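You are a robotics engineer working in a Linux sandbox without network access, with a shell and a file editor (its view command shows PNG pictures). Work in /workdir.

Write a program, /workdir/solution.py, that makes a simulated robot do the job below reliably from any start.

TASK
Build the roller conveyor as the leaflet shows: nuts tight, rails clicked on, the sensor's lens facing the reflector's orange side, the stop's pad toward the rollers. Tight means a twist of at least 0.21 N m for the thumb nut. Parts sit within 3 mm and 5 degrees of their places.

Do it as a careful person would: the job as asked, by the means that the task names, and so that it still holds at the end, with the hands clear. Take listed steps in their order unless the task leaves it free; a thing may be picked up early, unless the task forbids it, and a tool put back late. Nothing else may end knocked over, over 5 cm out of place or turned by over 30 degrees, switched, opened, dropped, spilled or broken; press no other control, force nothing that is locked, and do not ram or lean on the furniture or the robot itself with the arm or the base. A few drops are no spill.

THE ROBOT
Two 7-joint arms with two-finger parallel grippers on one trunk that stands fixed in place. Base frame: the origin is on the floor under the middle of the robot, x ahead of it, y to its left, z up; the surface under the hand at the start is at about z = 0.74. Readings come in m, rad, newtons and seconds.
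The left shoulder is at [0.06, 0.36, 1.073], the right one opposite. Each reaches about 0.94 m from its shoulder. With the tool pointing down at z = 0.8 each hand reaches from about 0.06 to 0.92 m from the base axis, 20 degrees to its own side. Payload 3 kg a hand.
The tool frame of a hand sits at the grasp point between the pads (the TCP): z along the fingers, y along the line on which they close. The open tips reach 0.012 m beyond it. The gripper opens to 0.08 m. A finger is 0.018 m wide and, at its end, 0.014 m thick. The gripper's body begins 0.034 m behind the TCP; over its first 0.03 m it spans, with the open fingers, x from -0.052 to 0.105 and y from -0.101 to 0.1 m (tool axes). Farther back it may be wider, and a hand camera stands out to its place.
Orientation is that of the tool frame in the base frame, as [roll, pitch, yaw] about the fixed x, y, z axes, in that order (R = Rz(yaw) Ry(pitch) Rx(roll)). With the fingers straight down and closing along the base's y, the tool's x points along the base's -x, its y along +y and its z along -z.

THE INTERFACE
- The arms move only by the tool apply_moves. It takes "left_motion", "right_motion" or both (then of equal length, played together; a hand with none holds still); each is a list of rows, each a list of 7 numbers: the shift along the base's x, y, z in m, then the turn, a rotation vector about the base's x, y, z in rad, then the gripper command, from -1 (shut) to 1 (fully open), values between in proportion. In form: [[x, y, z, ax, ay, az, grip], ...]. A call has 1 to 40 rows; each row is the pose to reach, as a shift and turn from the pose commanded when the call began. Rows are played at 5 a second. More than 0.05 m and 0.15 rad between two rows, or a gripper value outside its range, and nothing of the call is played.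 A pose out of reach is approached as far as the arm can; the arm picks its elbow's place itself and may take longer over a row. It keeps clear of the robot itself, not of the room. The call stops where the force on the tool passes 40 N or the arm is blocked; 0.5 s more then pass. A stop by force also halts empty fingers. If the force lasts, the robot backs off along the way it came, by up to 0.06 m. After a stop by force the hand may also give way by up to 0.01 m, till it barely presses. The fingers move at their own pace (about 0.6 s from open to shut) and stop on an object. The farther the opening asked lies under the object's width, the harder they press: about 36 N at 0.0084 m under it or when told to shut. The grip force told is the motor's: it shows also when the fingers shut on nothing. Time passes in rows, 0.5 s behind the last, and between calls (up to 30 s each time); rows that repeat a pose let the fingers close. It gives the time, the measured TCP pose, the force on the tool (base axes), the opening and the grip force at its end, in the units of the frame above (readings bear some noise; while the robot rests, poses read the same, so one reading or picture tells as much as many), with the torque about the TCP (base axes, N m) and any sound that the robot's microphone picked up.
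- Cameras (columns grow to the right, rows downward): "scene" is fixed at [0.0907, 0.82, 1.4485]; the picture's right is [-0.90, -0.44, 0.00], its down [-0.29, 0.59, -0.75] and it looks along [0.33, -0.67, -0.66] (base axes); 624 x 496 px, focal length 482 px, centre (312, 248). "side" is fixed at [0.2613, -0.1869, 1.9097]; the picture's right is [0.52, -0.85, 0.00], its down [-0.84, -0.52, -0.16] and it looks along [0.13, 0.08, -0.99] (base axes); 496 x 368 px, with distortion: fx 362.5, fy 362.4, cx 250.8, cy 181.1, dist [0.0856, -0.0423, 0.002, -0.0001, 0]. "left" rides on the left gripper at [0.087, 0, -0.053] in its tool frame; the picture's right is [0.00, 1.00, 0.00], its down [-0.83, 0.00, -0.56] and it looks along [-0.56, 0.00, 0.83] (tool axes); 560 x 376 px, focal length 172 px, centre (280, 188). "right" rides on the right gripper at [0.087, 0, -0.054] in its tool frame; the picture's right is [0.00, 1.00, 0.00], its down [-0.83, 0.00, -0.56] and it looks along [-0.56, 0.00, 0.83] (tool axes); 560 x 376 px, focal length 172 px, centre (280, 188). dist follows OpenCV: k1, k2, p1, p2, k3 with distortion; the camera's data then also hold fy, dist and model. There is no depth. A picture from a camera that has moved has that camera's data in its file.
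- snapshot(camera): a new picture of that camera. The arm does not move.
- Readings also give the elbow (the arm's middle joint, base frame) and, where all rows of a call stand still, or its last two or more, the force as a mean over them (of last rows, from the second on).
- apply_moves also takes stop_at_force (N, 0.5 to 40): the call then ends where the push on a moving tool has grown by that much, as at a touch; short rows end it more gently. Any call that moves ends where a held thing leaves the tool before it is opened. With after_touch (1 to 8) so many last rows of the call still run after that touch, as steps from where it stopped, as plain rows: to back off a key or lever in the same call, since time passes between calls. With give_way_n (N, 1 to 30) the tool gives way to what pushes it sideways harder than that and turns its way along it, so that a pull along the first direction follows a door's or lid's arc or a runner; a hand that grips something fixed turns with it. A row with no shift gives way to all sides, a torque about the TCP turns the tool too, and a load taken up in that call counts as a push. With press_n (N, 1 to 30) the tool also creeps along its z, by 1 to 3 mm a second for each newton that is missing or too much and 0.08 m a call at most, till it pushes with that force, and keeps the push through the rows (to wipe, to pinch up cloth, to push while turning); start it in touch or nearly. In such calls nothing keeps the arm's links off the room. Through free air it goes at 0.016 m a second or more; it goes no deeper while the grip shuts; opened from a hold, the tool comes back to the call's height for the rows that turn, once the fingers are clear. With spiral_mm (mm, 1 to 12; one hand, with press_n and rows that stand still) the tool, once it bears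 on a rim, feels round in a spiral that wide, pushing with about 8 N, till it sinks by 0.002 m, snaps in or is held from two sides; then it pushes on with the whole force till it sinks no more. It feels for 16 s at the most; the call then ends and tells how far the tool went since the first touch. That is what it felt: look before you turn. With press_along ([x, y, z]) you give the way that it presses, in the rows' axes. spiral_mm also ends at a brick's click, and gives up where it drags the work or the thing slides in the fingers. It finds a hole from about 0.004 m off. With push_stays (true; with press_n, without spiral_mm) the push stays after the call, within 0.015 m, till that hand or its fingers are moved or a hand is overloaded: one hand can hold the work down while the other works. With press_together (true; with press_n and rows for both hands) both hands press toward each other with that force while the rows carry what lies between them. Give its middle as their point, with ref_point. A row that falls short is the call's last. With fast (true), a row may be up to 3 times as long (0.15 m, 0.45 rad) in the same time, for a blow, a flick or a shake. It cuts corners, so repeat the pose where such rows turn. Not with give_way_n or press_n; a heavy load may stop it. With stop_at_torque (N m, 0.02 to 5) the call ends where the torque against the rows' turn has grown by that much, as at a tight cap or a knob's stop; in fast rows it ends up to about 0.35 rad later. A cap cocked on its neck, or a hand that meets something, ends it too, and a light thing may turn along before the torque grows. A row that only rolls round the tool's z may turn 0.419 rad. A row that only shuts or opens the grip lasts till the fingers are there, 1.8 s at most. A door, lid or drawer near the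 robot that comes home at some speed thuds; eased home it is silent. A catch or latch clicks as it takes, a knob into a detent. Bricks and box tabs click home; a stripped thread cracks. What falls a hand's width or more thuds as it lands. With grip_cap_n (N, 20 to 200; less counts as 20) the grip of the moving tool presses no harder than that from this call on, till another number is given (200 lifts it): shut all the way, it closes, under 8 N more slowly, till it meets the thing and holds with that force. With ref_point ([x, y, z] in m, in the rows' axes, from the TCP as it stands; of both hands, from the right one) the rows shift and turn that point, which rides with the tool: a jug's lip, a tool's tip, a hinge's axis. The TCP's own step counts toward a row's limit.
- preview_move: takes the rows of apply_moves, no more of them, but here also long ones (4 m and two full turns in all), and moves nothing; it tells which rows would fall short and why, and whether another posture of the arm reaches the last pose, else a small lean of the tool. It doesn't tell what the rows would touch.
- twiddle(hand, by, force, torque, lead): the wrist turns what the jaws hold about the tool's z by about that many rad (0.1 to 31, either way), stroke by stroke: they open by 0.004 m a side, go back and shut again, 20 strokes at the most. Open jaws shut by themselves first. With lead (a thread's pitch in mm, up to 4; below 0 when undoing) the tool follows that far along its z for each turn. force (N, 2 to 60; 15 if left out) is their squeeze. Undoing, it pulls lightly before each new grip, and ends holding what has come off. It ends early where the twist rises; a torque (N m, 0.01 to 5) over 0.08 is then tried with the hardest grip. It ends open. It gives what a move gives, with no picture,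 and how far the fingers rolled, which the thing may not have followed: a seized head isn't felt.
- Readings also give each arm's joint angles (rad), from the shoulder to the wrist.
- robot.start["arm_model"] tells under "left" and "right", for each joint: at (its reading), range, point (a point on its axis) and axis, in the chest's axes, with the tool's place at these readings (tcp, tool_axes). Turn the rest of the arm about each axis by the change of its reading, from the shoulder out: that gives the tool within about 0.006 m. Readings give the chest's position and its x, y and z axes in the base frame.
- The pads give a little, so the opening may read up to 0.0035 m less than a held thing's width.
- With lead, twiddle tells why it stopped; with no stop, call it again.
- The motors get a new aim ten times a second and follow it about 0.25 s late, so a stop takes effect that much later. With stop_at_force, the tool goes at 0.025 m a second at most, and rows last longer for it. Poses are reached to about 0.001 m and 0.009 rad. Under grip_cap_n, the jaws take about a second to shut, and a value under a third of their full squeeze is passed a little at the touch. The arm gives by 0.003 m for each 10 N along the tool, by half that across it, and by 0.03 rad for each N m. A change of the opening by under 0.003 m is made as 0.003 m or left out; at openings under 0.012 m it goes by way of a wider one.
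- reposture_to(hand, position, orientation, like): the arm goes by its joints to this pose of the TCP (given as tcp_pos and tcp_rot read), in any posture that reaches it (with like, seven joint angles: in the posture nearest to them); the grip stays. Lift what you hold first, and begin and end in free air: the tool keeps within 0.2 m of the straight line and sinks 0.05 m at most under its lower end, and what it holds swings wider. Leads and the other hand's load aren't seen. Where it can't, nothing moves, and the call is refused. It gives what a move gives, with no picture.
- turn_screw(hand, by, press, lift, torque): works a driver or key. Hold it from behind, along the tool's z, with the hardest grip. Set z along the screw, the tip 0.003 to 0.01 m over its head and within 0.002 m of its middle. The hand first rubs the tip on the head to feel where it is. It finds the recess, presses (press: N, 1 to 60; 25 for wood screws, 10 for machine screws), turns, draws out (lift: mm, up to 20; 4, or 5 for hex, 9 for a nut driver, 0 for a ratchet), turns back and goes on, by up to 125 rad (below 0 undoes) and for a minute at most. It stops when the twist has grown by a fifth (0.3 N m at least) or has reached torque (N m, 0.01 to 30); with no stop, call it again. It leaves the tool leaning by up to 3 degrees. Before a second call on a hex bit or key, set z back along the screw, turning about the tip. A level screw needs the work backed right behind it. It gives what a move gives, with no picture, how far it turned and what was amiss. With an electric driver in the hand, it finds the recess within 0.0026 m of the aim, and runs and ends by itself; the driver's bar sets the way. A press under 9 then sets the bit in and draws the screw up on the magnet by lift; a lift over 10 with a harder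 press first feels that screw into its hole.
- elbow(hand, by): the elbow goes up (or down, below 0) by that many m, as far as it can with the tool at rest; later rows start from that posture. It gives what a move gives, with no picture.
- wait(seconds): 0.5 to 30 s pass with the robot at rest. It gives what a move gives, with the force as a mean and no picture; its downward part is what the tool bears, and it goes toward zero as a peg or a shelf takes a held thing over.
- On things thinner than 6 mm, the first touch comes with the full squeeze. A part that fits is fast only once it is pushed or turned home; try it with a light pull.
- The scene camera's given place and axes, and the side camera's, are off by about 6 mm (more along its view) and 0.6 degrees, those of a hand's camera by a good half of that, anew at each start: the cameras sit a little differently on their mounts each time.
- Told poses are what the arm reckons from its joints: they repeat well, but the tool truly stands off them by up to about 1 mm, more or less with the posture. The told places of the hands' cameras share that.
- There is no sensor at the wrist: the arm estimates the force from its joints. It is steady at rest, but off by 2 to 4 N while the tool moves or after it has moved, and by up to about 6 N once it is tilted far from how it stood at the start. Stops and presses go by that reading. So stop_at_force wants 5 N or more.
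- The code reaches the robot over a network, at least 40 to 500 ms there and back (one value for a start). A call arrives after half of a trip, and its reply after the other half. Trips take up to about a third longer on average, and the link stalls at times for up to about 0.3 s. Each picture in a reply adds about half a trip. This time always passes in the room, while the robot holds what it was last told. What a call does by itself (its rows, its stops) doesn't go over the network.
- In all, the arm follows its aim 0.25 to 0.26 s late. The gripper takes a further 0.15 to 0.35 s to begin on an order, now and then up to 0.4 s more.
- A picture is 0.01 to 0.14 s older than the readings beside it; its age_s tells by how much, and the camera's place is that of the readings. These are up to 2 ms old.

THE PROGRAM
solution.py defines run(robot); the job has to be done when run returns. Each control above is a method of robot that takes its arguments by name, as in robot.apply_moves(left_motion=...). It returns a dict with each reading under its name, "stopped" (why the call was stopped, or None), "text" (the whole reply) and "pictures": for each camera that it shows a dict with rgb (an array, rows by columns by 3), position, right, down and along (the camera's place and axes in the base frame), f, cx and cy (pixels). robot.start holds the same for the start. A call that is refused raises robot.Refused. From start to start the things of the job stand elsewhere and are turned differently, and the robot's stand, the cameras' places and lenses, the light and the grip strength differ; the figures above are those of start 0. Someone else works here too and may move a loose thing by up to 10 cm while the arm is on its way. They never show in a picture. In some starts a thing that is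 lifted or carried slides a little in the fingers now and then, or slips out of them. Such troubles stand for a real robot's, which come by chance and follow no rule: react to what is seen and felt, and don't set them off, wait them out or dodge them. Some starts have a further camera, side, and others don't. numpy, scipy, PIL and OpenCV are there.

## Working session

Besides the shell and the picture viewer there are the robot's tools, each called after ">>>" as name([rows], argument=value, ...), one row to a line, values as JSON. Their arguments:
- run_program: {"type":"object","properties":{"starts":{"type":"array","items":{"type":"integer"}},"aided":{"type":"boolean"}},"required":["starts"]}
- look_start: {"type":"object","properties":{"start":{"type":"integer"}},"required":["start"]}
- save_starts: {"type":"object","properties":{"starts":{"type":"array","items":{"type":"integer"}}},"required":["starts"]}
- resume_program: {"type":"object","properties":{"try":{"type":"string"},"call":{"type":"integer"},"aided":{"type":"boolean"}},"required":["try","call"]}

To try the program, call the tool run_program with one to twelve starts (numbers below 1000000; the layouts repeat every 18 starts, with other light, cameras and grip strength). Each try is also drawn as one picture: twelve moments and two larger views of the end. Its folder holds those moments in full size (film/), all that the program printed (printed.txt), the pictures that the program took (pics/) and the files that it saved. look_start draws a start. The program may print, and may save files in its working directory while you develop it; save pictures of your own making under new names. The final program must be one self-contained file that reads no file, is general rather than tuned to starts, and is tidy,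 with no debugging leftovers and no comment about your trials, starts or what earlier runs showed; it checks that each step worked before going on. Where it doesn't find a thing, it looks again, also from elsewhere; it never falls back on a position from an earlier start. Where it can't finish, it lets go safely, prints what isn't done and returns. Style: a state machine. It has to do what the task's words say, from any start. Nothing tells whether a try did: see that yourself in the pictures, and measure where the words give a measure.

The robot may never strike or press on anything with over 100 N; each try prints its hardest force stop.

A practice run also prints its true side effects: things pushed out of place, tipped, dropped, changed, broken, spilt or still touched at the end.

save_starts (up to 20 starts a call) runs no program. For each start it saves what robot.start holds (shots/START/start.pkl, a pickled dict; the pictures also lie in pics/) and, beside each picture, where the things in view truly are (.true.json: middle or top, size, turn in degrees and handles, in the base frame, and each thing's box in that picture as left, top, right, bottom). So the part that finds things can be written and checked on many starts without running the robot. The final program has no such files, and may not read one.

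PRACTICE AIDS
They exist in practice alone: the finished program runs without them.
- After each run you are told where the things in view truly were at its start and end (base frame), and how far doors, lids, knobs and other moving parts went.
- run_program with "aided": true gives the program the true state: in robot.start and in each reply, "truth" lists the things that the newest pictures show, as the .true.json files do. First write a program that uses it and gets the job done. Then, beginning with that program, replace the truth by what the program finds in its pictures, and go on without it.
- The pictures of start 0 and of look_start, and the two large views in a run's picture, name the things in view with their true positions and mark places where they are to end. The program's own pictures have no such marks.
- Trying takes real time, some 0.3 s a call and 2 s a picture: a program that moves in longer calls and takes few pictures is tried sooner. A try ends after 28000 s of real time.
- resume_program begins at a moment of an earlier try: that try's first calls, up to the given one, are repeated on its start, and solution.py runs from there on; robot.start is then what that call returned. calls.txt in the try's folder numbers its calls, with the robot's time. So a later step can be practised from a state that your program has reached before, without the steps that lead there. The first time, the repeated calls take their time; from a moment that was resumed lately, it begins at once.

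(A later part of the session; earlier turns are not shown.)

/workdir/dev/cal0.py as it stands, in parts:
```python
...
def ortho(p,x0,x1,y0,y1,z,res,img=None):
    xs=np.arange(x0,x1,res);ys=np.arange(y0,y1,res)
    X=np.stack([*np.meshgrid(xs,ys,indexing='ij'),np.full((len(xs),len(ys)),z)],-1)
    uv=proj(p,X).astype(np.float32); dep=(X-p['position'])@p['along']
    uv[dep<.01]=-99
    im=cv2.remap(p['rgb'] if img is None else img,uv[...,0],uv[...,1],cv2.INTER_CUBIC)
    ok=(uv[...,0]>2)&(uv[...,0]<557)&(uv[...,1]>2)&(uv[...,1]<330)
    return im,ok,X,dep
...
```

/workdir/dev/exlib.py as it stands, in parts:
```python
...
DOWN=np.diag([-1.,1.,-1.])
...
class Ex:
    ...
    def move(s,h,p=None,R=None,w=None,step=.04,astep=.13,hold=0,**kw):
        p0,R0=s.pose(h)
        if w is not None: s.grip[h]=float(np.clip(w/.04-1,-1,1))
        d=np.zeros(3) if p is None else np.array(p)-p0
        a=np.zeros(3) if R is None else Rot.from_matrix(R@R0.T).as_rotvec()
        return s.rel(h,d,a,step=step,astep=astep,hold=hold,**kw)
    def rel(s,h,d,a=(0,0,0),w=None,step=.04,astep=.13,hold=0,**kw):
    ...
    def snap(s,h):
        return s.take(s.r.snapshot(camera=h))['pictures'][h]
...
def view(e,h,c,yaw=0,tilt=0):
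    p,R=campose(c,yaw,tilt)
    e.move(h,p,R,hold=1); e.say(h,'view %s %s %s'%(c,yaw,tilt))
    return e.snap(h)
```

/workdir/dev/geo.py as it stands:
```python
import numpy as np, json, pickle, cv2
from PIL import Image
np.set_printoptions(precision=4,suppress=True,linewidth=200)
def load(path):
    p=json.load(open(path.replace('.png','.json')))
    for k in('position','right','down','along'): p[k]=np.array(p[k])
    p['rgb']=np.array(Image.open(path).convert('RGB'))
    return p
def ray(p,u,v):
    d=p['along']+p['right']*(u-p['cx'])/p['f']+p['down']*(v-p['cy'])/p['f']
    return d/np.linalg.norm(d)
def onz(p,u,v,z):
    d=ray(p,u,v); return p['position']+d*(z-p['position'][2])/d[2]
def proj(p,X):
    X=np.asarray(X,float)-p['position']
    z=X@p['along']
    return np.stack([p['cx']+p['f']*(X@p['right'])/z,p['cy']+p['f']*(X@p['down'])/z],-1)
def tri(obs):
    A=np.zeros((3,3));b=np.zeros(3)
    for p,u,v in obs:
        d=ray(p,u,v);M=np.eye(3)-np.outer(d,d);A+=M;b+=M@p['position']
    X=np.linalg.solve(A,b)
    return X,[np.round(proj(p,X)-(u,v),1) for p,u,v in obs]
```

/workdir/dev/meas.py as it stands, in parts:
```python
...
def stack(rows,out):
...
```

View /workdir/v/a.png

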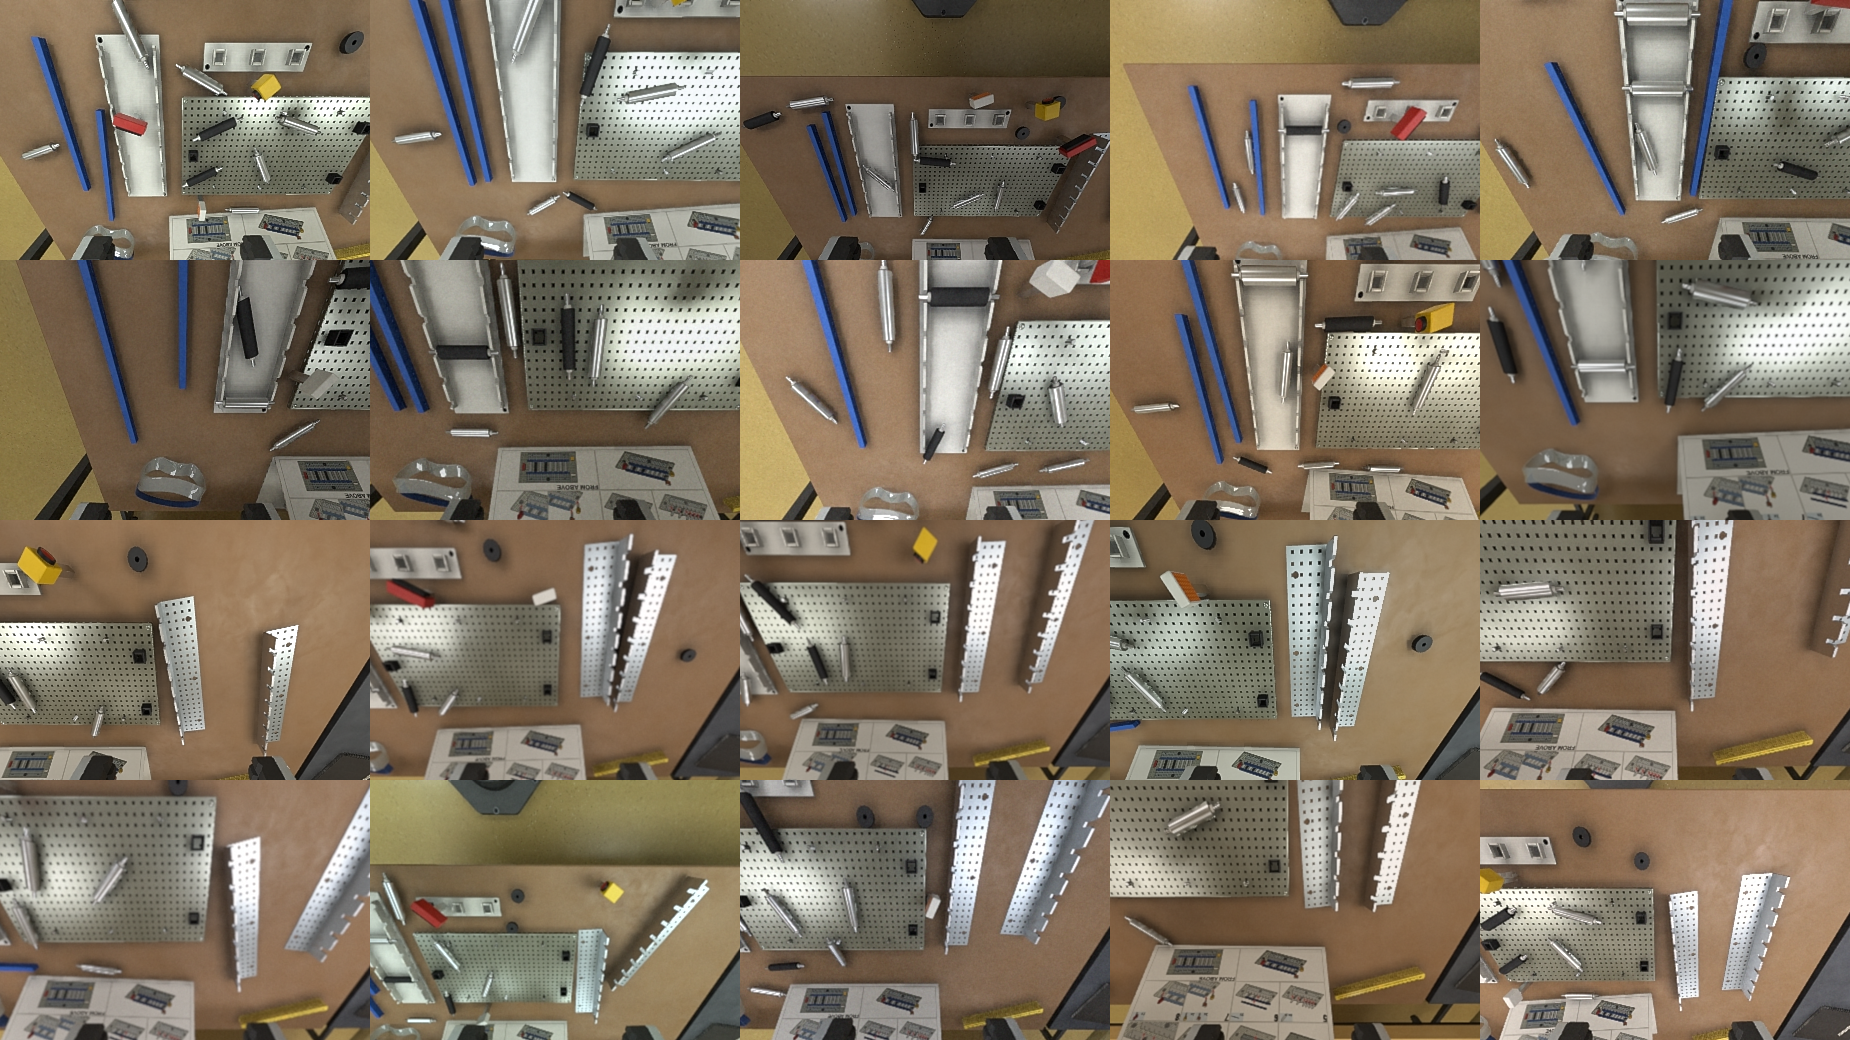

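```bash
mkdir -p /workdir/src && cd /workdir/dev && cat > pf.py <<'E'
from cal0 import *
PITCH=.0127
def dots(p,z,box,res=.001):
    im,ok,X,dep=ortho(p,*box,z,res,p['rgb'].astype(np.float32).mean(2))
    a=cv2.GaussianBlur(im,(0,0),1.4);b=cv2.GaussianBlur(im,(0,0),4)
    s=(b-a)/(b+8)
    ok=ndi.binary_erosion(ok,iterations=5)
    pk=(s==ndi.maximum_filter(s,9))&(s>.03)&ok&(dep<.42)
    P=X[pk][:,:2]
    from scipy.spatial import cKDTree
    pr=cKDTree(P).query_pairs(PITCH*1.15,output_type='ndarray');d=P[pr[:,0]]-P[pr[:,1]]
    g=np.linalg.norm(d,axis=1)>PITCH*.87;pr=pr[g];e=np.exp(4j*np.arctan2(d[g,1],d[g,0]))
    acc=np.zeros(len(P),complex);np.add.at(acc,pr[:,0],e);np.add.at(acc,pr[:,1],e)
    g=np.abs(acc)>2.5
    return P[g],acc[g],ok&(dep<.42)
box=(.25,.95,-.45,.5)
for s in range(20):
    d=pickle.load(open(f'../shots/{s}/start.pkl','rb'))
    S=0;A=[]
    for h in('left','right'):
        P,acc,ok=dots(d['pictures'][h],.7527,box);A.append(acc)
        m=-.25*ok/12.7**2
        ij=np.round((P-(box[0],box[2]))*1000).astype(int);m[ij[:,0],ij[:,1]]+=1
        S=S+m
    B=cv2.boxFilter(S,-1,(394,229),normalize=False);B=2*B-cv2.boxFilter(S,-1,(424,289),normalize=False)
    i,j=np.unravel_index(B.argmax(),B.shape)
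    print(s,round(box[0]+i/1000,3),round(box[2]+j/1000,3),int(B.max()),np.degrees(np.median(np.angle(np.concatenate(A)))/4).round(1))
E
python3 pf.py
```

```text
0 0.49 -0.021 490 -0.0
1 0.602 -0.04 501 -0.0
2 0.605 0.024 506 -0.0
3 0.702 0.069 150 0.0
4 0.655 -0.009 112 -0.0
5 0.65 0.066 686 -0.0
6 0.547 0.124 486 -0.0
7 0.502 0.116 582 -0.0
8 0.605 0.174 527 -0.0
9 0.597 0.113 717 -0.0
10 0.544 0.174 513 -0.0
11 0.706 -0.023 348 -0.0
12 0.6 0.067 627 -0.0
13 0.496 0.028 506 -0.0
14 0.651 -0.039 538 -0.0
15 0.655 0.126 277 -0.0
16 0.545 0.127 618 -0.0
17 0.498 0.061 574 -0.0
18 0.511 -0.037 547 -0.0
19 0.603 -0.036 363 -0.0
```

```bash
cd /workdir
cat dev/exlib.py - > solution.py <<'E'
import cv2
from scipy import ndimage as ndi
from scipy.spatial import cKDTree
PITCH=.0127
def proj(p,X):
    X=np.asarray(X,float)-p['position']
    z=X@p['along']
    return np.stack([p['cx']+p['f']*(X@p['right'])/z,p['cy']+p['f']*(X@p['down'])/z],-1)
def ortho(p,x0,x1,y0,y1,z,res,img=None):
    xs=np.arange(x0,x1,res);ys=np.arange(y0,y1,res)
    X=np.stack([*np.meshgrid(xs,ys,indexing='ij'),np.full((len(xs),len(ys)),z)],-1)
    uv=proj(p,X).astype(np.float32); dep=(X-p['position'])@p['along']
    uv[dep<.01]=-99
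    im=cv2.remap(p['rgb'] if img is None else img,uv[...,0],uv[...,1],cv2.INTER_CUBIC)
    ok=(uv[...,0]>2)&(uv[...,0]<557)&(uv[...,1]>2)&(uv[...,1]<330)
    return im,ok,X,dep
def dots(p,z,box,res=.001):
    im,ok,X,dep=ortho(p,*box,z,res,p['rgb'].astype(np.float32).mean(2))
    a=cv2.GaussianBlur(im,(0,0),1.4);b=cv2.GaussianBlur(im,(0,0),4)
    s=(b-a)/(b+8)
    ok=ndi.binary_erosion(ok,iterations=5)
    pk=(s==ndi.maximum_filter(s,9))&(s>.03)&ok&(dep<.42)
    P=X[pk][:,:2]
    pr=cKDTree(P).query_pairs(PITCH*1.15,output_type='ndarray');d=P[pr[:,0]]-P[pr[:,1]]
    g=np.linalg.norm(d,axis=1)>PITCH*.87;pr=pr[g];e=np.exp(4j*np.arctan2(d[g,1],d[g,0]))
    acc=np.zeros(len(P),complex);np.add.at(acc,pr[:,0],e);np.add.at(acc,pr[:,1],e)
    g=np.abs(acc)>2.5
    return P[g],acc[g],ok&(dep<.42)
def rough(d):
    box=(.25,.95,-.45,.5);S=0
    for h in('left','right'):
        P,acc,ok=dots(d['pictures'][h],.7527,box)
        m=-.25*ok/12.7**2
        ij=np.round((P-(box[0],box[2]))*1000).astype(int);m[ij[:,0],ij[:,1]]+=1
        S=S+m
    B=cv2.boxFilter(S,-1,(394,229),normalize=False);B=2*B-cv2.boxFilter(S,-1,(424,289),normalize=False)
    i,j=np.unravel_index(B.argmax(),B.shape)
    return np.array([box[0]+i/1000,box[2]+j/1000,0])
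def run(robot):
    e=Ex(robot); e.say=lambda *a:None
    P=rough(robot.start)
    e.move('right',[.35,-.5,1.05])
    for h,s,ys in(('left',1,(.1,.27,.44)),('right',-1,(-.16,-.33,-.5))):
        for c,y,t in [((-.02,.03*s,.98),0,20),((-.02,.08*s,.93),-90*s,0),((.03,.04*s,.93),-160*s,0),((-.08,-.03*s,.925),45*s,0),((-.05,.03+.08*s,.95),0,-15),((.06,-.03+.03*s,.89),0,-20)]:
            view(e,h,P+c,y,t)
        for y in ys: view(e,h,P+(.05,y,.99),0,20)
        for y in ys[::-1]: view(e,h,P+(-.16,y,.99),0,30)
        e.move(h,[.35,.5*s,1.05],DOWN)
    e.snap('scene')
E
```

```text
(no output)
```

>>> run_program(starts=[0,1,2,3,4,5,6,7,8])

```text
start 0: the program ran to its end; ended at 48 s after 52 calls; force stops 3, the hardest at 67 N; side effects: none; picture: runs/005_start0/film.png
truly, at the start (base frame, m): side frame middle [0.475, 0.225, 0.766], turned 175.0 degrees; side frame middle [0.413, 0.431, 0.766], turned 132.0 degrees; steel roller middle [0.428, -0.189, 0.763], turned -6.0 degrees; steel roller middle [0.425, -0.323, 0.756], turned -77.0 degrees; steel roller middle [0.463, -0.002, 0.763], turned 73.0 degrees; steel roller middle [0.375, -0.498, 0.75], turned -97.0 degrees; rubber roller middle [0.307, -0.215, 0.75], turned 100.0 degrees; steel roller middle [0.522, -0.117, 0.763], turned 32.0 degrees; rubber roller middle [0.555, -0.246, 0.75], turned 96.0 degrees; steel roller middle [0.773, -0.24, 0.75], turned -150.0 degrees; light sensor middle [0.311, -0.063, 0.763], turned -66.0 degrees; reflector middle [0.64, -0.185, 0.782], turned 151.0 degrees; end stop middle [0.335, 0.005, 0.775], turned -92.0 degrees; thumb nut middle [0.294, 0.114, 0.749], turned -12.0 degrees; guide rail middle [0.497, -0.399, 0.749], turned 3.0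 degrees; thumb nut middle [0.312, 0.051, 0.749], turned -107.0 degrees
truly, at the end (base frame, m): side frame middle [0.475, 0.225, 0.766], turned 175.0 degrees; side frame middle [0.413, 0.431, 0.766], turned 132.0 degrees; steel roller middle [0.428, -0.189, 0.763], turned -6.0 degrees; steel roller middle [0.425, -0.323, 0.756], turned -77.0 degrees; steel roller middle [0.463, -0.002, 0.763], turned 73.0 degrees; steel roller middle [0.375, -0.498, 0.75], turned -97.0 degrees; rubber roller middle [0.307, -0.215, 0.75], turned 100.0 degrees; steel roller middle [0.522, -0.117, 0.763], turned 32.0 degrees; rubber roller middle [0.555, -0.246, 0.75], turned 96.0 degrees; steel roller middle [0.773, -0.24, 0.75], turned -150.0 degrees; light sensor middle [0.311, -0.063, 0.763], turned -66.0 degrees; reflector middle [0.64, -0.185, 0.782], turned 151.0 degrees; end stop middle [0.335, 0.005, 0.775], turned -92.0 degrees; thumb nut middle [0.294, 0.114, 0.749], turned -12.0 degrees; guide rail middle [0.497, -0.399, 0.749], turned 3.0 degrees; thumb nut middle [0.312, 0.051, 0.749], turned -107.0 degrees
STOPPED stopped in row 13 (left hand): the force on the tool passed its limit at 67 N (the readings are from after the stop) (hand on the other arm); the commanded pose is now the measured one
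STOPPED stopped in row 3 (right hand): the force on the tool passed its limit at 40 N (the readings are from after the stop) (hand on the other arm); the commanded pose is now the measured one
STOPPED stopped in row 3 (right hand): the force on the tool passed its limit at 40 N (the readings are from after the stop); the commanded pose is now the measured one

start 1: the program ran to its end; ended at 52 s after 52 calls; force stops 3, the hardest at 40 N; side effects: none; picture: runs/005_start1/film.png
truly, at the start (base frame, m): side frame middle [0.64, 0.246, 0.766], turned -172.0 degrees; side frame middle [0.608, 0.379, 0.766], turned 4.0 degrees; steel roller middle [0.394, -0.309, 0.756], turned -63.0 degrees; steel roller middle [0.534, 0.007, 0.763], turned -17.0 degrees; steel roller middle [0.594, -0.547, 0.75], turned -162.0 degrees; steel roller middle [0.629, -0.041, 0.763], turned 121.0 degrees; rubber roller middle [0.542, -0.156, 0.763], turned 25.0 degrees; steel roller middle [0.77, -0.049, 0.75], turned -1.0 degrees; rubber roller middle [0.655, -0.179, 0.763], turned -150.0 degrees; steel roller middle [0.458, -0.19, 0.75], turned -25.0 degrees; light sensor middle [0.467, -0.1, 0.782], turned -135.0 degrees; reflector middle [0.723, -0.179, 0.782], turned -3.0 degrees; end stop middle [0.524, -0.32, 0.781], turned 161.0 degrees; thumb nut middle [0.406, 0.05, 0.749], turned -82.0 degrees; guide rail middle [0.656, -0.41, 0.749], turned -8.0 degrees; thumb nut middle [0.44, 0.149, 0.749], turned -97.0 degrees
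truly, at the end (base frame, m): side frame middle [0.64, 0.246, 0.766], turned -172.0 degrees; side frame middle [0.608, 0.379, 0.766], turned 4.0 degrees; steel roller middle [0.394, -0.309, 0.756], turned -63.0 degrees; steel roller middle [0.534, 0.007, 0.763], turned -17.0 degrees; steel roller middle [0.594, -0.547, 0.75], turned -162.0 degrees; steel roller middle [0.629, -0.041, 0.763], turned 121.0 degrees; rubber roller middle [0.542, -0.156, 0.763], turned 25.0 degrees; steel roller middle [0.77, -0.049, 0.75], turned -1.0 degrees; rubber roller middle [0.655, -0.179, 0.763], turned -150.0 degrees; steel roller middle [0.458, -0.19, 0.75], turned -25.0 degrees; light sensor middle [0.467, -0.1, 0.782], turned -135.0 degrees; reflector middle [0.723, -0.179, 0.782], turned -3.0 degrees; end stop middle [0.524, -0.32, 0.781], turned 161.0 degrees; thumb nut middle [0.406, 0.05, 0.749], turned -82.0 degrees; guide rail middle [0.656, -0.41, 0.749], turned -8.0 degrees; thumb nut middle [0.44, 0.149, 0.749], turned -97.0 degrees
STOPPED stopped in row 14 (right hand): the force on the tool passed its limit at 40 N (the readings are from after the stop) (hand on the other arm); the commanded pose is now the measured one
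STOPPED stopped in row 6 (right hand): the force on the tool passed its limit at 40 N (the readings are from after the stop) (hand on the other arm); the commanded pose is now the measured one
STOPPED stopped in row 3 (right hand): the force on the tool passed its limit at 40 N (the readings are from after the stop) (hand on the other arm); the commanded pose is now the measured one

start 2: the program ran to its end; ended at 54 s after 52 calls; force stops 3, the hardest at 40 N; side effects: none; picture: runs/005_start2/film.png
truly, at the start (base frame, m): side frame middle [0.588, 0.278, 0.766], turned 172.0 degrees; side frame middle [0.582, 0.418, 0.766], turned -17.0 degrees; steel roller middle [0.452, -0.263, 0.756], turned 60.0 degrees; steel roller middle [0.412, 0.068, 0.75], turned 91.0 degrees; steel roller middle [0.619, -0.496, 0.75], turned -171.0 degrees; steel roller middle [0.54, -0.065, 0.763], turned -169.0 degrees; rubber roller middle [0.507, -0.163, 0.763], turned -106.0 degrees; steel roller middle [0.793, -0.249, 0.75], turned 36.0 degrees; rubber roller middle [0.778, -0.153, 0.75], turned -32.0 degrees; steel roller middle [0.633, 0.043, 0.763], turned -148.0 degrees; light sensor middle [0.427, -0.088, 0.788], turned 140.0 degrees; reflector middle [0.371, -0.098, 0.782], turned 100.0 degrees; end stop middle [0.377, -0.172, 0.775], turned 134.0 degrees; thumb nut middle [0.37, 0.295, 0.749], turned -32.0 degrees; guide rail middle [0.569, -0.371, 0.749], turned 0.0 degrees; thumb nut middle [0.424, 0.094, 0.749], turned 49.0 degrees
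truly, at the end (base frame, m): side frame middle [0.588, 0.278, 0.766], turned 172.0 degrees; side frame middle [0.582, 0.418, 0.766], turned -17.0 degrees; steel roller middle [0.452, -0.263, 0.756], turned 60.0 degrees; steel roller middle [0.412, 0.068, 0.75], turned 91.0 degrees; steel roller middle [0.619, -0.496, 0.75], turned -171.0 degrees; steel roller middle [0.54, -0.065, 0.763], turned -169.0 degrees; rubber roller middle [0.507, -0.163, 0.763], turned -106.0 degrees; steel roller middle [0.793, -0.249, 0.75], turned 36.0 degrees; rubber roller middle [0.778, -0.153, 0.75], turned -32.0 degrees; steel roller middle [0.633, 0.043, 0.763], turned -148.0 degrees; light sensor middle [0.427, -0.088, 0.788], turned 140.0 degrees; reflector middle [0.371, -0.098, 0.782], turned 100.0 degrees; end stop middle [0.377, -0.172, 0.775], turned 134.0 degrees; thumb nut middle [0.37, 0.295, 0.749], turned -32.0 degrees; guide rail middle [0.569, -0.371, 0.749], turned 0.0 degrees; thumb nut middle [0.424, 0.094, 0.749], turned 49.0 degrees
STOPPED stopped in row 15 (right hand): the force on the tool passed its limit at 40 N (the readings are from after the stop) (hand on the other arm); the commanded pose is now the measured one
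STOPPED stopped in row 6 (right hand): the force on the tool passed its limit at 40 N (the readings are from after the stop); the commanded pose is now the measured one
STOPPED stopped in row 3 (right hand): the force on the tool passed its limit at 40 N (the readings are from after the stop) (hand on the other arm); the commanded pose is now the measured one

start 3: the program ran to its end; ended at 54 s after 52 calls; force stops 1, the hardest at 51 N; side effects: none; picture: runs/005_start3/film.png
truly, at the start (base frame, m): side frame middle [0.702, 0.332, 0.766], turned -176.0 degrees; side frame middle [0.702, 0.483, 0.766], turned -154.0 degrees; steel roller middle [0.563, -0.122, 0.758], turned 92.0 degrees; steel roller middle [0.746, 0.026, 0.763], turned -149.0 degrees; steel roller middle [0.675, -0.218, 0.756], turned 133.0 degrees; steel roller middle [0.493, -0.343, 0.75], turned -172.0 degrees; rubber roller middle [0.622, -0.072, 0.763], turned -6.0 degrees; steel roller middle [0.73, 0.115, 0.763], turned 92.0 degrees; rubber roller middle [0.528, -0.464, 0.75], turned -164.0 degrees; steel roller middle [0.858, -0.088, 0.752], turned -110.0 degrees; light sensor middle [0.493, 0.124, 0.782], turned 109.0 degrees; reflector middle [0.48, 0.001, 0.782], turned -71.0 degrees; end stop middle [0.566, 0.224, 0.775], turned 38.0 degrees; thumb nut middle [0.554, 0.126, 0.749], turned -179.0 degrees; guide rail middle [0.66, -0.315, 0.749], turned 0.0 degrees; thumb nut middle [0.492, 0.178, 0.749], turned 30.0 degrees
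truly, at the end (base frame, m): side frame middle [0.702, 0.332, 0.766], turned -176.0 degrees; side frame middle [0.702, 0.483, 0.766], turned -154.0 degrees; steel roller middle [0.563, -0.122, 0.758], turned 92.0 degrees; steel roller middle [0.746, 0.026, 0.763], turned -149.0 degrees; steel roller middle [0.675, -0.218, 0.756], turned 133.0 degrees; steel roller middle [0.493, -0.343, 0.75], turned -172.0 degrees; rubber roller middle [0.622, -0.072, 0.763], turned -6.0 degrees; steel roller middle [0.73, 0.115, 0.763], turned 92.0 degrees; rubber roller middle [0.528, -0.464, 0.75], turned -164.0 degrees; steel roller middle [0.858, -0.088, 0.752], turned -110.0 degrees; light sensor middle [0.493, 0.124, 0.782], turned 109.0 degrees; reflector middle [0.48, 0.001, 0.782], turned -71.0 degrees; end stop middle [0.566, 0.224, 0.775], turned 38.0 degrees; thumb nut middle [0.554, 0.126, 0.749], turned -179.0 degrees; guide rail middle [0.66, -0.315, 0.749], turned 0.0 degrees; thumb nut middle [0.492, 0.178, 0.749], turned 30.0 degrees
STOPPED stopped in row 17 (right hand): the force on the tool passed its limit at 51 N (the readings are from after the stop) (hand on the other arm); the commanded pose is now the measured one

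start 4: the program ran to its end; ended at 54 s after 52 calls; force stops 2, the hardest at 54 N; side effects: none; picture: runs/005_start4/film.png
truly, at the start (base frame, m): side frame middle [0.61, 0.243, 0.766], turned -180.0 degrees; side frame middle [0.627, 0.371, 0.766], turned 161.0 degrees; steel roller middle [0.425, -0.196, 0.75], turned -179.0 degrees; steel roller middle [0.719, -0.19, 0.763], turned -115.0 degrees; steel roller middle [0.666, -0.071, 0.763], turned -175.0 degrees; steel roller middle [0.566, -0.441, 0.75], turned -90.0 degrees; rubber roller middle [0.51, -0.318, 0.76], turned 0.0 degrees; steel roller middle [0.698, -0.487, 0.75], turned -85.0 degrees; rubber roller middle [0.669, 0.054, 0.763], turned 113.0 degrees; steel roller middle [0.748, -0.093, 0.763], turned 52.0 degrees; light sensor middle [0.689, 0.181, 0.782], turned 171.0 degrees; reflector middle [0.527, 0.15, 0.782], turned -81.0 degrees; end stop middle [0.487, -0.13, 0.781], turned -117.0 degrees; thumb nut middle [0.512, 0.086, 0.749], turned 109.0 degrees; guide rail middle [0.604, -0.423, 0.749], turned -1.0 degrees; thumb nut middle [0.504, -0.232, 0.749], turned 164.0 degrees
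truly, at the end (base frame, m): side frame middle [0.61, 0.243, 0.766], turned -180.0 degrees; side frame middle [0.627, 0.371, 0.766], turned 161.0 degrees; steel roller middle [0.425, -0.196, 0.75], turned -179.0 degrees; steel roller middle [0.719, -0.19, 0.763], turned -115.0 degrees; steel roller middle [0.666, -0.071, 0.763], turned -175.0 degrees; steel roller middle [0.566, -0.441, 0.75], turned -90.0 degrees; rubber roller middle [0.51, -0.318, 0.76], turned 0.0 degrees; steel roller middle [0.698, -0.487, 0.75], turned -85.0 degrees; rubber roller middle [0.669, 0.054, 0.763], turned 113.0 degrees; steel roller middle [0.748, -0.093, 0.763], turned 52.0 degrees; light sensor middle [0.689, 0.181, 0.782], turned 171.0 degrees; reflector middle [0.527, 0.15, 0.782], turned -81.0 degrees; end stop middle [0.487, -0.13, 0.781], turned -117.0 degrees; thumb nut middle [0.512, 0.086, 0.749], turned 109.0 degrees; guide rail middle [0.604, -0.423, 0.749], turned -1.0 degrees; thumb nut middle [0.504, -0.232, 0.749], turned 164.0 degrees
STOPPED stopped in row 14 (left hand): the force on the tool passed its limit at 54 N (the readings are from after the stop) (hand on the other arm); the commanded pose is now the measured one
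STOPPED stopped in row 5 (right hand): the force on the tool passed its limit at 40 N (the readings are from after the stop); the commanded pose is now the measured one

start 5: the program ran to its end; ended at 62 s after 52 calls; force stops 3, the hardest at 40 N; side effects: none; picture: runs/005_start5/film.png
truly, at the start (base frame, m): side frame middle [0.645, 0.342, 0.766], turned 179.0 degrees; side frame middle [0.628, 0.453, 0.766], turned 172.0 degrees; steel roller middle [0.47, -0.218, 0.76], turned 0.0 degrees; steel roller middle [0.55, -0.218, 0.76], turned 0.0 degrees; steel roller middle [0.684, -0.504, 0.75], turned 98.0 degrees; steel roller middle [0.605, 0.122, 0.763], turned -142.0 degrees; rubber roller middle [0.688, 0.053, 0.763], turned 163.0 degrees; steel roller middle [0.651, -0.239, 0.756], turned 108.0 degrees; rubber roller middle [0.436, -0.36, 0.75], turned 4.0 degrees; steel roller middle [0.819, -0.161, 0.75], turned 24.0 degrees; light sensor middle [0.524, 0.215, 0.782], turned -44.0 degrees; reflector middle [0.518, 0.12, 0.782], turned -128.0 degrees; end stop middle [0.458, -0.023, 0.781], turned -5.0 degrees; thumb nut middle [0.511, -0.081, 0.749], turned 101.0 degrees; guide rail middle [0.665, -0.338, 0.749], turned 14.0 degrees; thumb nut middle [0.434, 0.234, 0.749], turned -98.0 degrees
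truly, at the end (base frame, m): side frame middle [0.645, 0.342, 0.766], turned 179.0 degrees; side frame middle [0.628, 0.453, 0.766], turned 172.0 degrees; steel roller middle [0.47, -0.218, 0.76], turned 0.0 degrees; steel roller middle [0.55, -0.218, 0.76], turned 0.0 degrees; steel roller middle [0.684, -0.504, 0.75], turned 98.0 degrees; steel roller middle [0.605, 0.122, 0.763], turned -142.0 degrees; rubber roller middle [0.688, 0.053, 0.763], turned 163.0 degrees; steel roller middle [0.651, -0.239, 0.756], turned 108.0 degrees; rubber roller middle [0.436, -0.36, 0.75], turned 4.0 degrees; steel roller middle [0.819, -0.161, 0.75], turned 24.0 degrees; light sensor middle [0.524, 0.215, 0.782], turned -44.0 degrees; reflector middle [0.518, 0.12, 0.782], turned -128.0 degrees; end stop middle [0.458, -0.023, 0.781], turned -5.0 degrees; thumb nut middle [0.511, -0.081, 0.749], turned 101.0 degrees; guide rail middle [0.665, -0.338, 0.749], turned 14.0 degrees; thumb nut middle [0.434, 0.234, 0.749], turned -98.0 degrees
STOPPED stopped in row 17 (right hand): the force on the tool passed its limit at 40 N (the readings are from after the stop) (hand on the other arm); the commanded pose is now the measured one
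STOPPED stopped in row 5 (right hand): the force on the tool passed its limit at 40 N (the readings are from after the stop) (hand on the other arm); the commanded pose is now the measured one
STOPPED stopped in row 3 (right hand): the force on the tool passed its limit at 40 N (the readings are from after the stop) (hand on the other arm); the commanded pose is now the measured one

start 6: the program ran to its end; ended at 56 s after 52 calls; force stops 3, the hardest at 48 N; side effects: none; picture: runs/005_start6/film.png
truly, at the start (base frame, m): side frame middle [0.48, 0.401, 0.766], turned 180.0 degrees; side frame middle [0.479, 0.528, 0.766], turned 13.0 degrees; steel roller middle [0.359, 0.212, 0.75], turned 0.0 degrees; steel roller middle [0.409, -0.071, 0.75], turned -130.0 degrees; steel roller middle [0.565, 0.206, 0.763], turned 169.0 degrees; steel roller middle [0.724, -0.047, 0.75], turned 44.0 degrees; rubber roller middle [0.485, -0.043, 0.763], turned 3.0 degrees; steel roller middle [0.536, 0.089, 0.763], turned 62.0 degrees; rubber roller middle [0.541, -0.187, 0.756], turned -66.0 degrees; steel roller middle [0.65, -0.168, 0.76], turned 0.0 degrees; light sensor middle [0.336, -0.228, 0.782], turned 160.0 degrees; reflector middle [0.605, -0.088, 0.782], turned 149.0 degrees; end stop middle [0.402, -0.17, 0.781], turned 27.0 degrees; thumb nut middle [0.317, 0.029, 0.749], turned -3.0 degrees; guide rail middle [0.476, -0.283, 0.749], turned 0.0 degrees; thumb nut middle [0.419, 0.017, 0.749], turned 24.0 degrees
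truly, at the end (base frame, m): side frame middle [0.48, 0.401, 0.766], turned 180.0 degrees; side frame middle [0.479, 0.528, 0.766], turned 13.0 degrees; steel roller middle [0.359, 0.212, 0.75], turned 0.0 degrees; steel roller middle [0.409, -0.071, 0.75], turned -130.0 degrees; steel roller middle [0.565, 0.206, 0.763], turned 169.0 degrees; steel roller middle [0.724, -0.047, 0.75], turned 44.0 degrees; rubber roller middle [0.485, -0.043, 0.763], turned 3.0 degrees; steel roller middle [0.536, 0.089, 0.763], turned 62.0 degrees; rubber roller middle [0.541, -0.187, 0.756], turned -66.0 degrees; steel roller middle [0.65, -0.168, 0.76], turned 0.0 degrees; light sensor middle [0.336, -0.228, 0.782], turned 160.0 degrees; reflector middle [0.605, -0.088, 0.782], turned 149.0 degrees; end stop middle [0.402, -0.17, 0.781], turned 27.0 degrees; thumb nut middle [0.317, 0.029, 0.749], turned -3.0 degrees; guide rail middle [0.476, -0.283, 0.749], turned 0.0 degrees; thumb nut middle [0.419, 0.017, 0.749], turned 24.0 degrees
STOPPED stopped in row 17 (left hand): the force on the tool passed its limit at 48 N (the readings are from after the stop) (hand on the other arm); the commanded pose is now the measured one
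STOPPED stopped in row 5 (right hand): the force on the tool passed its limit at 40 N (the readings are from after the stop) (hand on the other arm); the commanded pose is now the measured one
STOPPED stopped in row 2 (right hand): the force on the tool passed its limit at 40 N (the readings are from after the stop); the commanded pose is now the measured one

start 7: the program ran to its end; ended at 58 s after 52 calls; force stops 3, the hardest at 60 N; side effects: none; picture: runs/005_start7/film.png
truly, at the start (base frame, m): side frame middle [0.495, 0.381, 0.766], turned -171.0 degrees; side frame middle [0.538, 0.579, 0.766], turned -168.0 degrees; steel roller middle [0.516, 0.035, 0.763], turned 92.0 degrees; steel roller middle [0.475, -0.094, 0.75], turned -87.0 degrees; steel roller middle [0.28, -0.255, 0.75], turned 169.0 degrees; steel roller middle [0.664, -0.196, 0.75], turned -1.0 degrees; rubber roller middle [0.505, -0.009, 0.763], turned -85.0 degrees; steel roller middle [0.482, -0.396, 0.75], turned 36.0 degrees; rubber roller middle [0.52, -0.168, 0.76], turned 0.0 degrees; steel roller middle [0.6, 0.171, 0.763], turned -116.0 degrees; light sensor middle [0.314, 0.197, 0.782], turned 41.0 degrees; reflector middle [0.372, -0.071, 0.782], turned -94.0 degrees; end stop middle [0.319, 0.018, 0.781], turned -27.0 degrees; thumb nut middle [0.28, -0.083, 0.749], turned -78.0 degrees; guide rail middle [0.469, -0.273, 0.749], turned 179.0 degrees; thumb nut middle [0.302, 0.305, 0.749], turned -55.0 degrees
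truly, at the end (base frame, m): side frame middle [0.495, 0.381, 0.766], turned -171.0 degrees; side frame middle [0.538, 0.579, 0.766], turned -168.0 degrees; steel roller middle [0.516, 0.035, 0.763], turned 92.0 degrees; steel roller middle [0.475, -0.094, 0.75], turned -87.0 degrees; steel roller middle [0.28, -0.255, 0.75], turned 169.0 degrees; steel roller middle [0.664, -0.196, 0.75], turned -1.0 degrees; rubber roller middle [0.505, -0.009, 0.763], turned -85.0 degrees; steel roller middle [0.482, -0.396, 0.75], turned 36.0 degrees; rubber roller middle [0.52, -0.168, 0.76], turned 0.0 degrees; steel roller middle [0.6, 0.171, 0.763], turned -116.0 degrees; light sensor middle [0.314, 0.197, 0.782], turned 41.0 degrees; reflector middle [0.372, -0.071, 0.782], turned -94.0 degrees; end stop middle [0.319, 0.018, 0.781], turned -27.0 degrees; thumb nut middle [0.28, -0.083, 0.749], turned -78.0 degrees; guide rail middle [0.469, -0.273, 0.749], turned 179.0 degrees; thumb nut middle [0.302, 0.305, 0.749], turned -55.0 degrees
STOPPED stopped in row 16 (left hand): the force on the tool passed its limit at 60 N (the readings are from after the stop) (hand on the other arm); the commanded pose is now the measured one
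STOPPED stopped in row 5 (right hand): the force on the tool passed its limit at 40 N (the readings are from after the stop) (hand on the other arm); the commanded pose is now the measured one
STOPPED stopped in row 3 (right hand): the force on the tool passed its limit at 40 N (the readings are from after the stop); the commanded pose is now the measured one

start 8: the program ran to its end; ended at 77 s after 52 calls; force stops 4, the hardest at 54 N; side effects: none; picture: runs/005_start8/film.png
truly, at the start (base frame, m): side frame middle [0.649, 0.44, 0.766], turned -174.0 degrees; side frame middle [0.591, 0.576, 0.766], turned 174.0 degrees; steel roller middle [0.471, -0.216, 0.75], turned 89.0 degrees; steel roller middle [0.545, -0.04, 0.75], turned 89.0 degrees; steel roller middle [0.605, 0.078, 0.763], turned 121.0 degrees; steel roller middle [0.759, 0.167, 0.75], turned -162.0 degrees; rubber roller middle [0.46, -0.118, 0.76], turned 0.0 degrees; steel roller middle [0.772, 0.009, 0.75], turned -158.0 degrees; rubber roller middle [0.696, -0.142, 0.756], turned -112.0 degrees; steel roller middle [0.604, -0.365, 0.75], turned 126.0 degrees; light sensor middle [0.385, 0.422, 0.782], turned 97.0 degrees; reflector middle [0.452, -0.027, 0.782], turned -115.0 degrees; end stop middle [0.425, 0.038, 0.781], turned -90.0 degrees; thumb nut middle [0.413, 0.33, 0.749], turned -31.0 degrees; guide rail middle [0.368, -0.171, 0.749], turned 94.0 degrees; thumb nut middle [0.392, 0.214, 0.749], turned 138.0 degrees
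truly, at the end (base frame, m): side frame middle [0.649, 0.44, 0.766], turned -174.0 degrees; side frame middle [0.591, 0.576, 0.766], turned 174.0 degrees; steel roller middle [0.471, -0.216, 0.75], turned 89.0 degrees; steel roller middle [0.545, -0.04, 0.75], turned 89.0 degrees; steel roller middle [0.605, 0.078, 0.763], turned 121.0 degrees; steel roller middle [0.759, 0.167, 0.75], turned -162.0 degrees; rubber roller middle [0.46, -0.118, 0.76], turned 0.0 degrees; steel roller middle [0.772, 0.009, 0.75], turned -158.0 degrees; rubber roller middle [0.696, -0.142, 0.756], turned -112.0 degrees; steel roller middle [0.604, -0.365, 0.75], turned 126.0 degrees; reflector middle [0.452, -0.027, 0.782], turned -115.0 degrees; end stop middle [0.425, 0.038, 0.781], turned -90.0 degrees; thumb nut middle [0.413, 0.33, 0.749], turned -31.0 degrees; guide rail middle [0.368, -0.171, 0.749], turned 94.0 degrees; thumb nut middle [0.392, 0.214, 0.749], turned 138.0 degrees; guide rail middle [0.552, -0.3, 0.749], turned 3.0 degrees
STOPPED stopped in row 1 (right hand): the force on the tool passed its limit at 42 N (the readings are from after the stop) (hand on the other arm); the commanded pose is now the measured one
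STOPPED stopped in row 4 (left hand): the force on the tool passed its limit at 40 N (the readings are from after the stop) (hand on the other arm); the commanded pose is now the measured one
STOPPED stopped in row 8 (right hand): the force on the tool passed its limit at 40 N (the readings are from after the stop) (hand on the other arm); the commanded pose is now the measured one
STOPPED stopped in row 4 (left hand): the force on the tool passed its limit at 54 N (the readings are from after the stop) (hand on the other arm); the commanded pose is now the measured one
```

View /workdir/runs/005_start0/film.png

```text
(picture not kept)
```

```bash
cd /workdir/runs/005_start0; head -14 calls.txt; for f in $(ls pics/*left.json | head -7); do python3 -c "
import json,numpy as np;p=json.load(open('$f'));print('$f',p['position'],np.degrees(np.arctan2(p['down'][1],p['down'][0])).round())"; done
```

```text
1 2.1 s apply_moves
2 4.1 s apply_moves
3 4.2 s snapshot
4 7.6 s apply_moves
5 7.6 s snapshot
6 10.4 s apply_moves
7 10.5 s snapshot
8 15.3 s apply_moves
9 15.4 s snapshot
10 16.2 s apply_moves
11 16.2 s snapshot
12 17.1 s apply_moves
13 17.1 s snapshot
14 17.9 s apply_moves
pics/000_left.json [0.4997, 0.1295, 1.1116] -0.0
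pics/003_left.json [0.4693, 0.0096, 0.9796] 0.0
pics/006_left.json [0.4715, 0.0592, 0.9301] -90.0
pics/008_left.json [0.5194, 0.0197, 0.9308] -160.0
pics/011_left.json [0.4291, -0.0678, 0.9262] 64.0
pics/013_left.json [0.4289, -0.068, 0.9259] 64.0
pics/015_left.json [0.4289, -0.068, 0.9259] 64.0
```

```bash
cd /workdir && rm -rf runs/005_* && cat > src/10_base.py <<'E'
import itertools

import cv2
import numpy as np
from scipy import ndimage
from scipy.optimize import least_squares
from scipy.spatial import cKDTree
from scipy.spatial.transform import Rotation

MM = 0.001
DEG = np.pi / 180
EX, EY, EZ = np.eye(3)
HANDS = ("left", "right")


class StepFailed(Exception):
    """A step did not work out; the state machine looks again and retries."""


# ---------------------------------------------------------------- poses (4 x 4)

def shift(x=0.0, y=0.0, z=0.0):
    pose = np.eye(4)
    pose[:3, 3] = x, y, z
    return pose


def turn(vector):
    pose = np.eye(4)
    pose[:3, :3] = cv2.Rodrigues(np.array(vector, float))[0]
    return pose


def flat(x, y, z, yaw=0.0):
    return shift(x, y, z) @ turn(yaw * EZ)


def inv(pose):
    back = np.eye(4)
    back[:3, :3] = pose[:3, :3].T
    back[:3, 3] = -pose[:3, :3].T @ pose[:3, 3]
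    return back


def apply(pose, points):
    return np.asarray(points, float) @ pose[:3, :3].T + pose[:3, 3]


def place_of(pose):
    return pose[:3, 3].copy()


def turn_of(pose):
    return Rotation.from_matrix(pose[:3, :3]).as_rotvec()


def yaw_of(pose):
    """The part of a pose's turn that is about the vertical."""
    return np.arctan2(pose[1, 0] - pose[0, 1], pose[0, 0] + pose[1, 1])


def nudged(pose, step):
    """The pose shifted by step[:3] and turned by step[3:] about its own origin, in base axes."""
    out = turn(step[3:6]) @ pose
    out[:3, 3] = pose[:3, 3] + step[:3]
    return out


def gap_between(start, goal):
    """The step that nudges start onto goal."""
    return np.r_[goal[:3, 3] - start[:3, 3], turn_of(goal @ inv(start))]


def raised(pose, by):
    return shift(z=by) @ pose


def wrap(angle, period=2 * np.pi):
    return (angle + period / 2) % period - period / 2


def norm(vectors):
    return np.linalg.norm(vectors, axis=-1)


def unit(vectors):
    return vectors / (norm(vectors)[..., None] + 1e-12)


DOWN = turn(np.pi * EY)


def tool_pose(place, yaw=0.0, pitch=0.0, roll=0.0):
    """Fingers down; at yaw 0 the camera is on the robot's side; pitch swings the fingers toward it."""
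    return flat(*place, yaw) @ turn(pitch * EY) @ turn(roll * EX) @ DOWN
E
cat > dev/ex2.py <<'E'

class Arm:
    def __init__(self, robot, readings, hand):
        self.robot, self.readings, self.hand = robot, readings, hand
        self.side = 1 if hand == "left" else -1
        self.shoulder=np.array([.06,.36*self.side,1.073])
        self.aim = self.pose
        self.opening = 0.08 if readings[hand+'_finger_force']<5 else 0
    @property
    def pose(self):
        pose = shift(*self.readings[self.hand+"_tcp_pos"])
        pose[:3, :3] = Rotation.from_euler("xyz", self.readings[self.hand+"_tcp_rot"]).as_matrix()
        return pose
    def coordinates(self, pose):
        upright = pose @ DOWN
        out = pose[:3, 3] - self.shoulder
        middle = np.arctan2(out[1], out[0]) - self.side * np.pi / 4
        yaw = middle + wrap(yaw_of(upright) - middle)
        return np.r_[pose[:3, 3], turn_of(upright @ turn(-yaw * EZ))[:2], yaw]
    def path(self, start, goal, step):
        a, b = self.coordinates(start), self.coordinates(goal)
        count = int(max(1, np.ceil(norm((b - a)[:3]) / step), np.ceil(norm((b - a)[3:]) / 0.125)))
        steps = [a + (b - a) * k / count for k in range(1, count + 1)]
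        return [shift(*s[:3]) @ turn([s[3], s[4], 0]) @ turn(s[5] * EZ) @ DOWN for s in steps]
    def play(self, poses, **options):
        while poses:
            part, poses = poses[:20], poses[20:]
            rows = [[*map(float, gap_between(self.aim, pose)), self.opening / 0.04 - 1] for pose in part]
            r=self.robot.apply_moves(**{self.hand + "_motion": rows}, **options)
            self.readings.update(r)
            self.aim = part[-1]
            if r['stopped']:
                print('STOPPED',r['stopped']);self.aim=self.pose;break
        return r
    def go(self,goal,step=.04,hold=0,**o):
        p=self.path(self.aim,goal,step)
        return self.play(p+p[-1:]*hold,**o)
    def snap(self):
        r=self.robot.snapshot(camera=self.hand);self.readings.update(r);return r
    def say(s,tag=''):
        L=s.readings;h=s.hand
        print(tag,'t=%.1f'%L['clock'],np.array(L[h+'_tcp_pos']),'F',L[h+'_ft_force'],'T',L[h+'_wrist_torque'],'w',L[h+'_grip_width'],'g',L[h+'_finger_force'])
def view(a,c,yaw=0,tilt=0):
    a.go(tool_pose(c,yaw*DEG,tilt*DEG)@shift(-.087,0,.0535),hold=1);return a.snap()
np.set_printoptions(precision=4,suppress=True,linewidth=200)
E
python3 - <<'E'
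s=open('/workdir/solution.py').read()
rough=s[s.index('import cv2'):s.index('def run')]
open('/workdir/dev/rough.py','w').write(rough)
E
cat src/10_base.py dev/ex2.py dev/rough.py - > solution.py <<'E'
def run(robot):
    R=dict(robot.start);A={h:Arm(robot,R,h) for h in HANDS}
    P=rough(robot.start)
    A['right'].go(tool_pose([.35,-.5,1.05]))
    for h,s,ys in(('left',1,(.1,.27,.44)),('right',-1,(-.16,-.33,-.5))):
        a=A[h]
        for c,y,t in [((-.02,.03*s,.98),0,20),((-.02,.08*s,.93),-90*s,0),((.03,.04*s,.93),-160*s,0),((-.08,-.03*s,.925),45*s,0),((-.05,.03+.08*s,.95),0,-15),((.06,-.03+.03*s,.89),0,-20)]:
            view(a,P+c,y,t)
        for y in ys: view(a,P+(.05,y,.99),0,20 if P[0]<.62 else 0)
        for y in ys[::-1]: view(a,P+(-.16,y,.99),0,30)
        a.go(tool_pose([.35,.5*s,1.05]))
        print(h,R[h+'_joint angles'])
    robot.snapshot(camera='scene')
    if abs(P[0]-.5)<.02 and P[1]<0:
      rng=np.random.default_rng(0)
      for k in range(6):
        g=tool_pose([.5+.1*rng.normal(),-.1+.1*rng.normal(),.95],rng.uniform(0,2));a.go(g,hold=1)
        for i in range(4):
            e=gap_between(a.pose,g);print(k,(e*1000).round(1),end=' ')
            a.go(nudged(a.aim,e*(i>0)),hold=0)
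        print()
E
```

```text
(no output)
```

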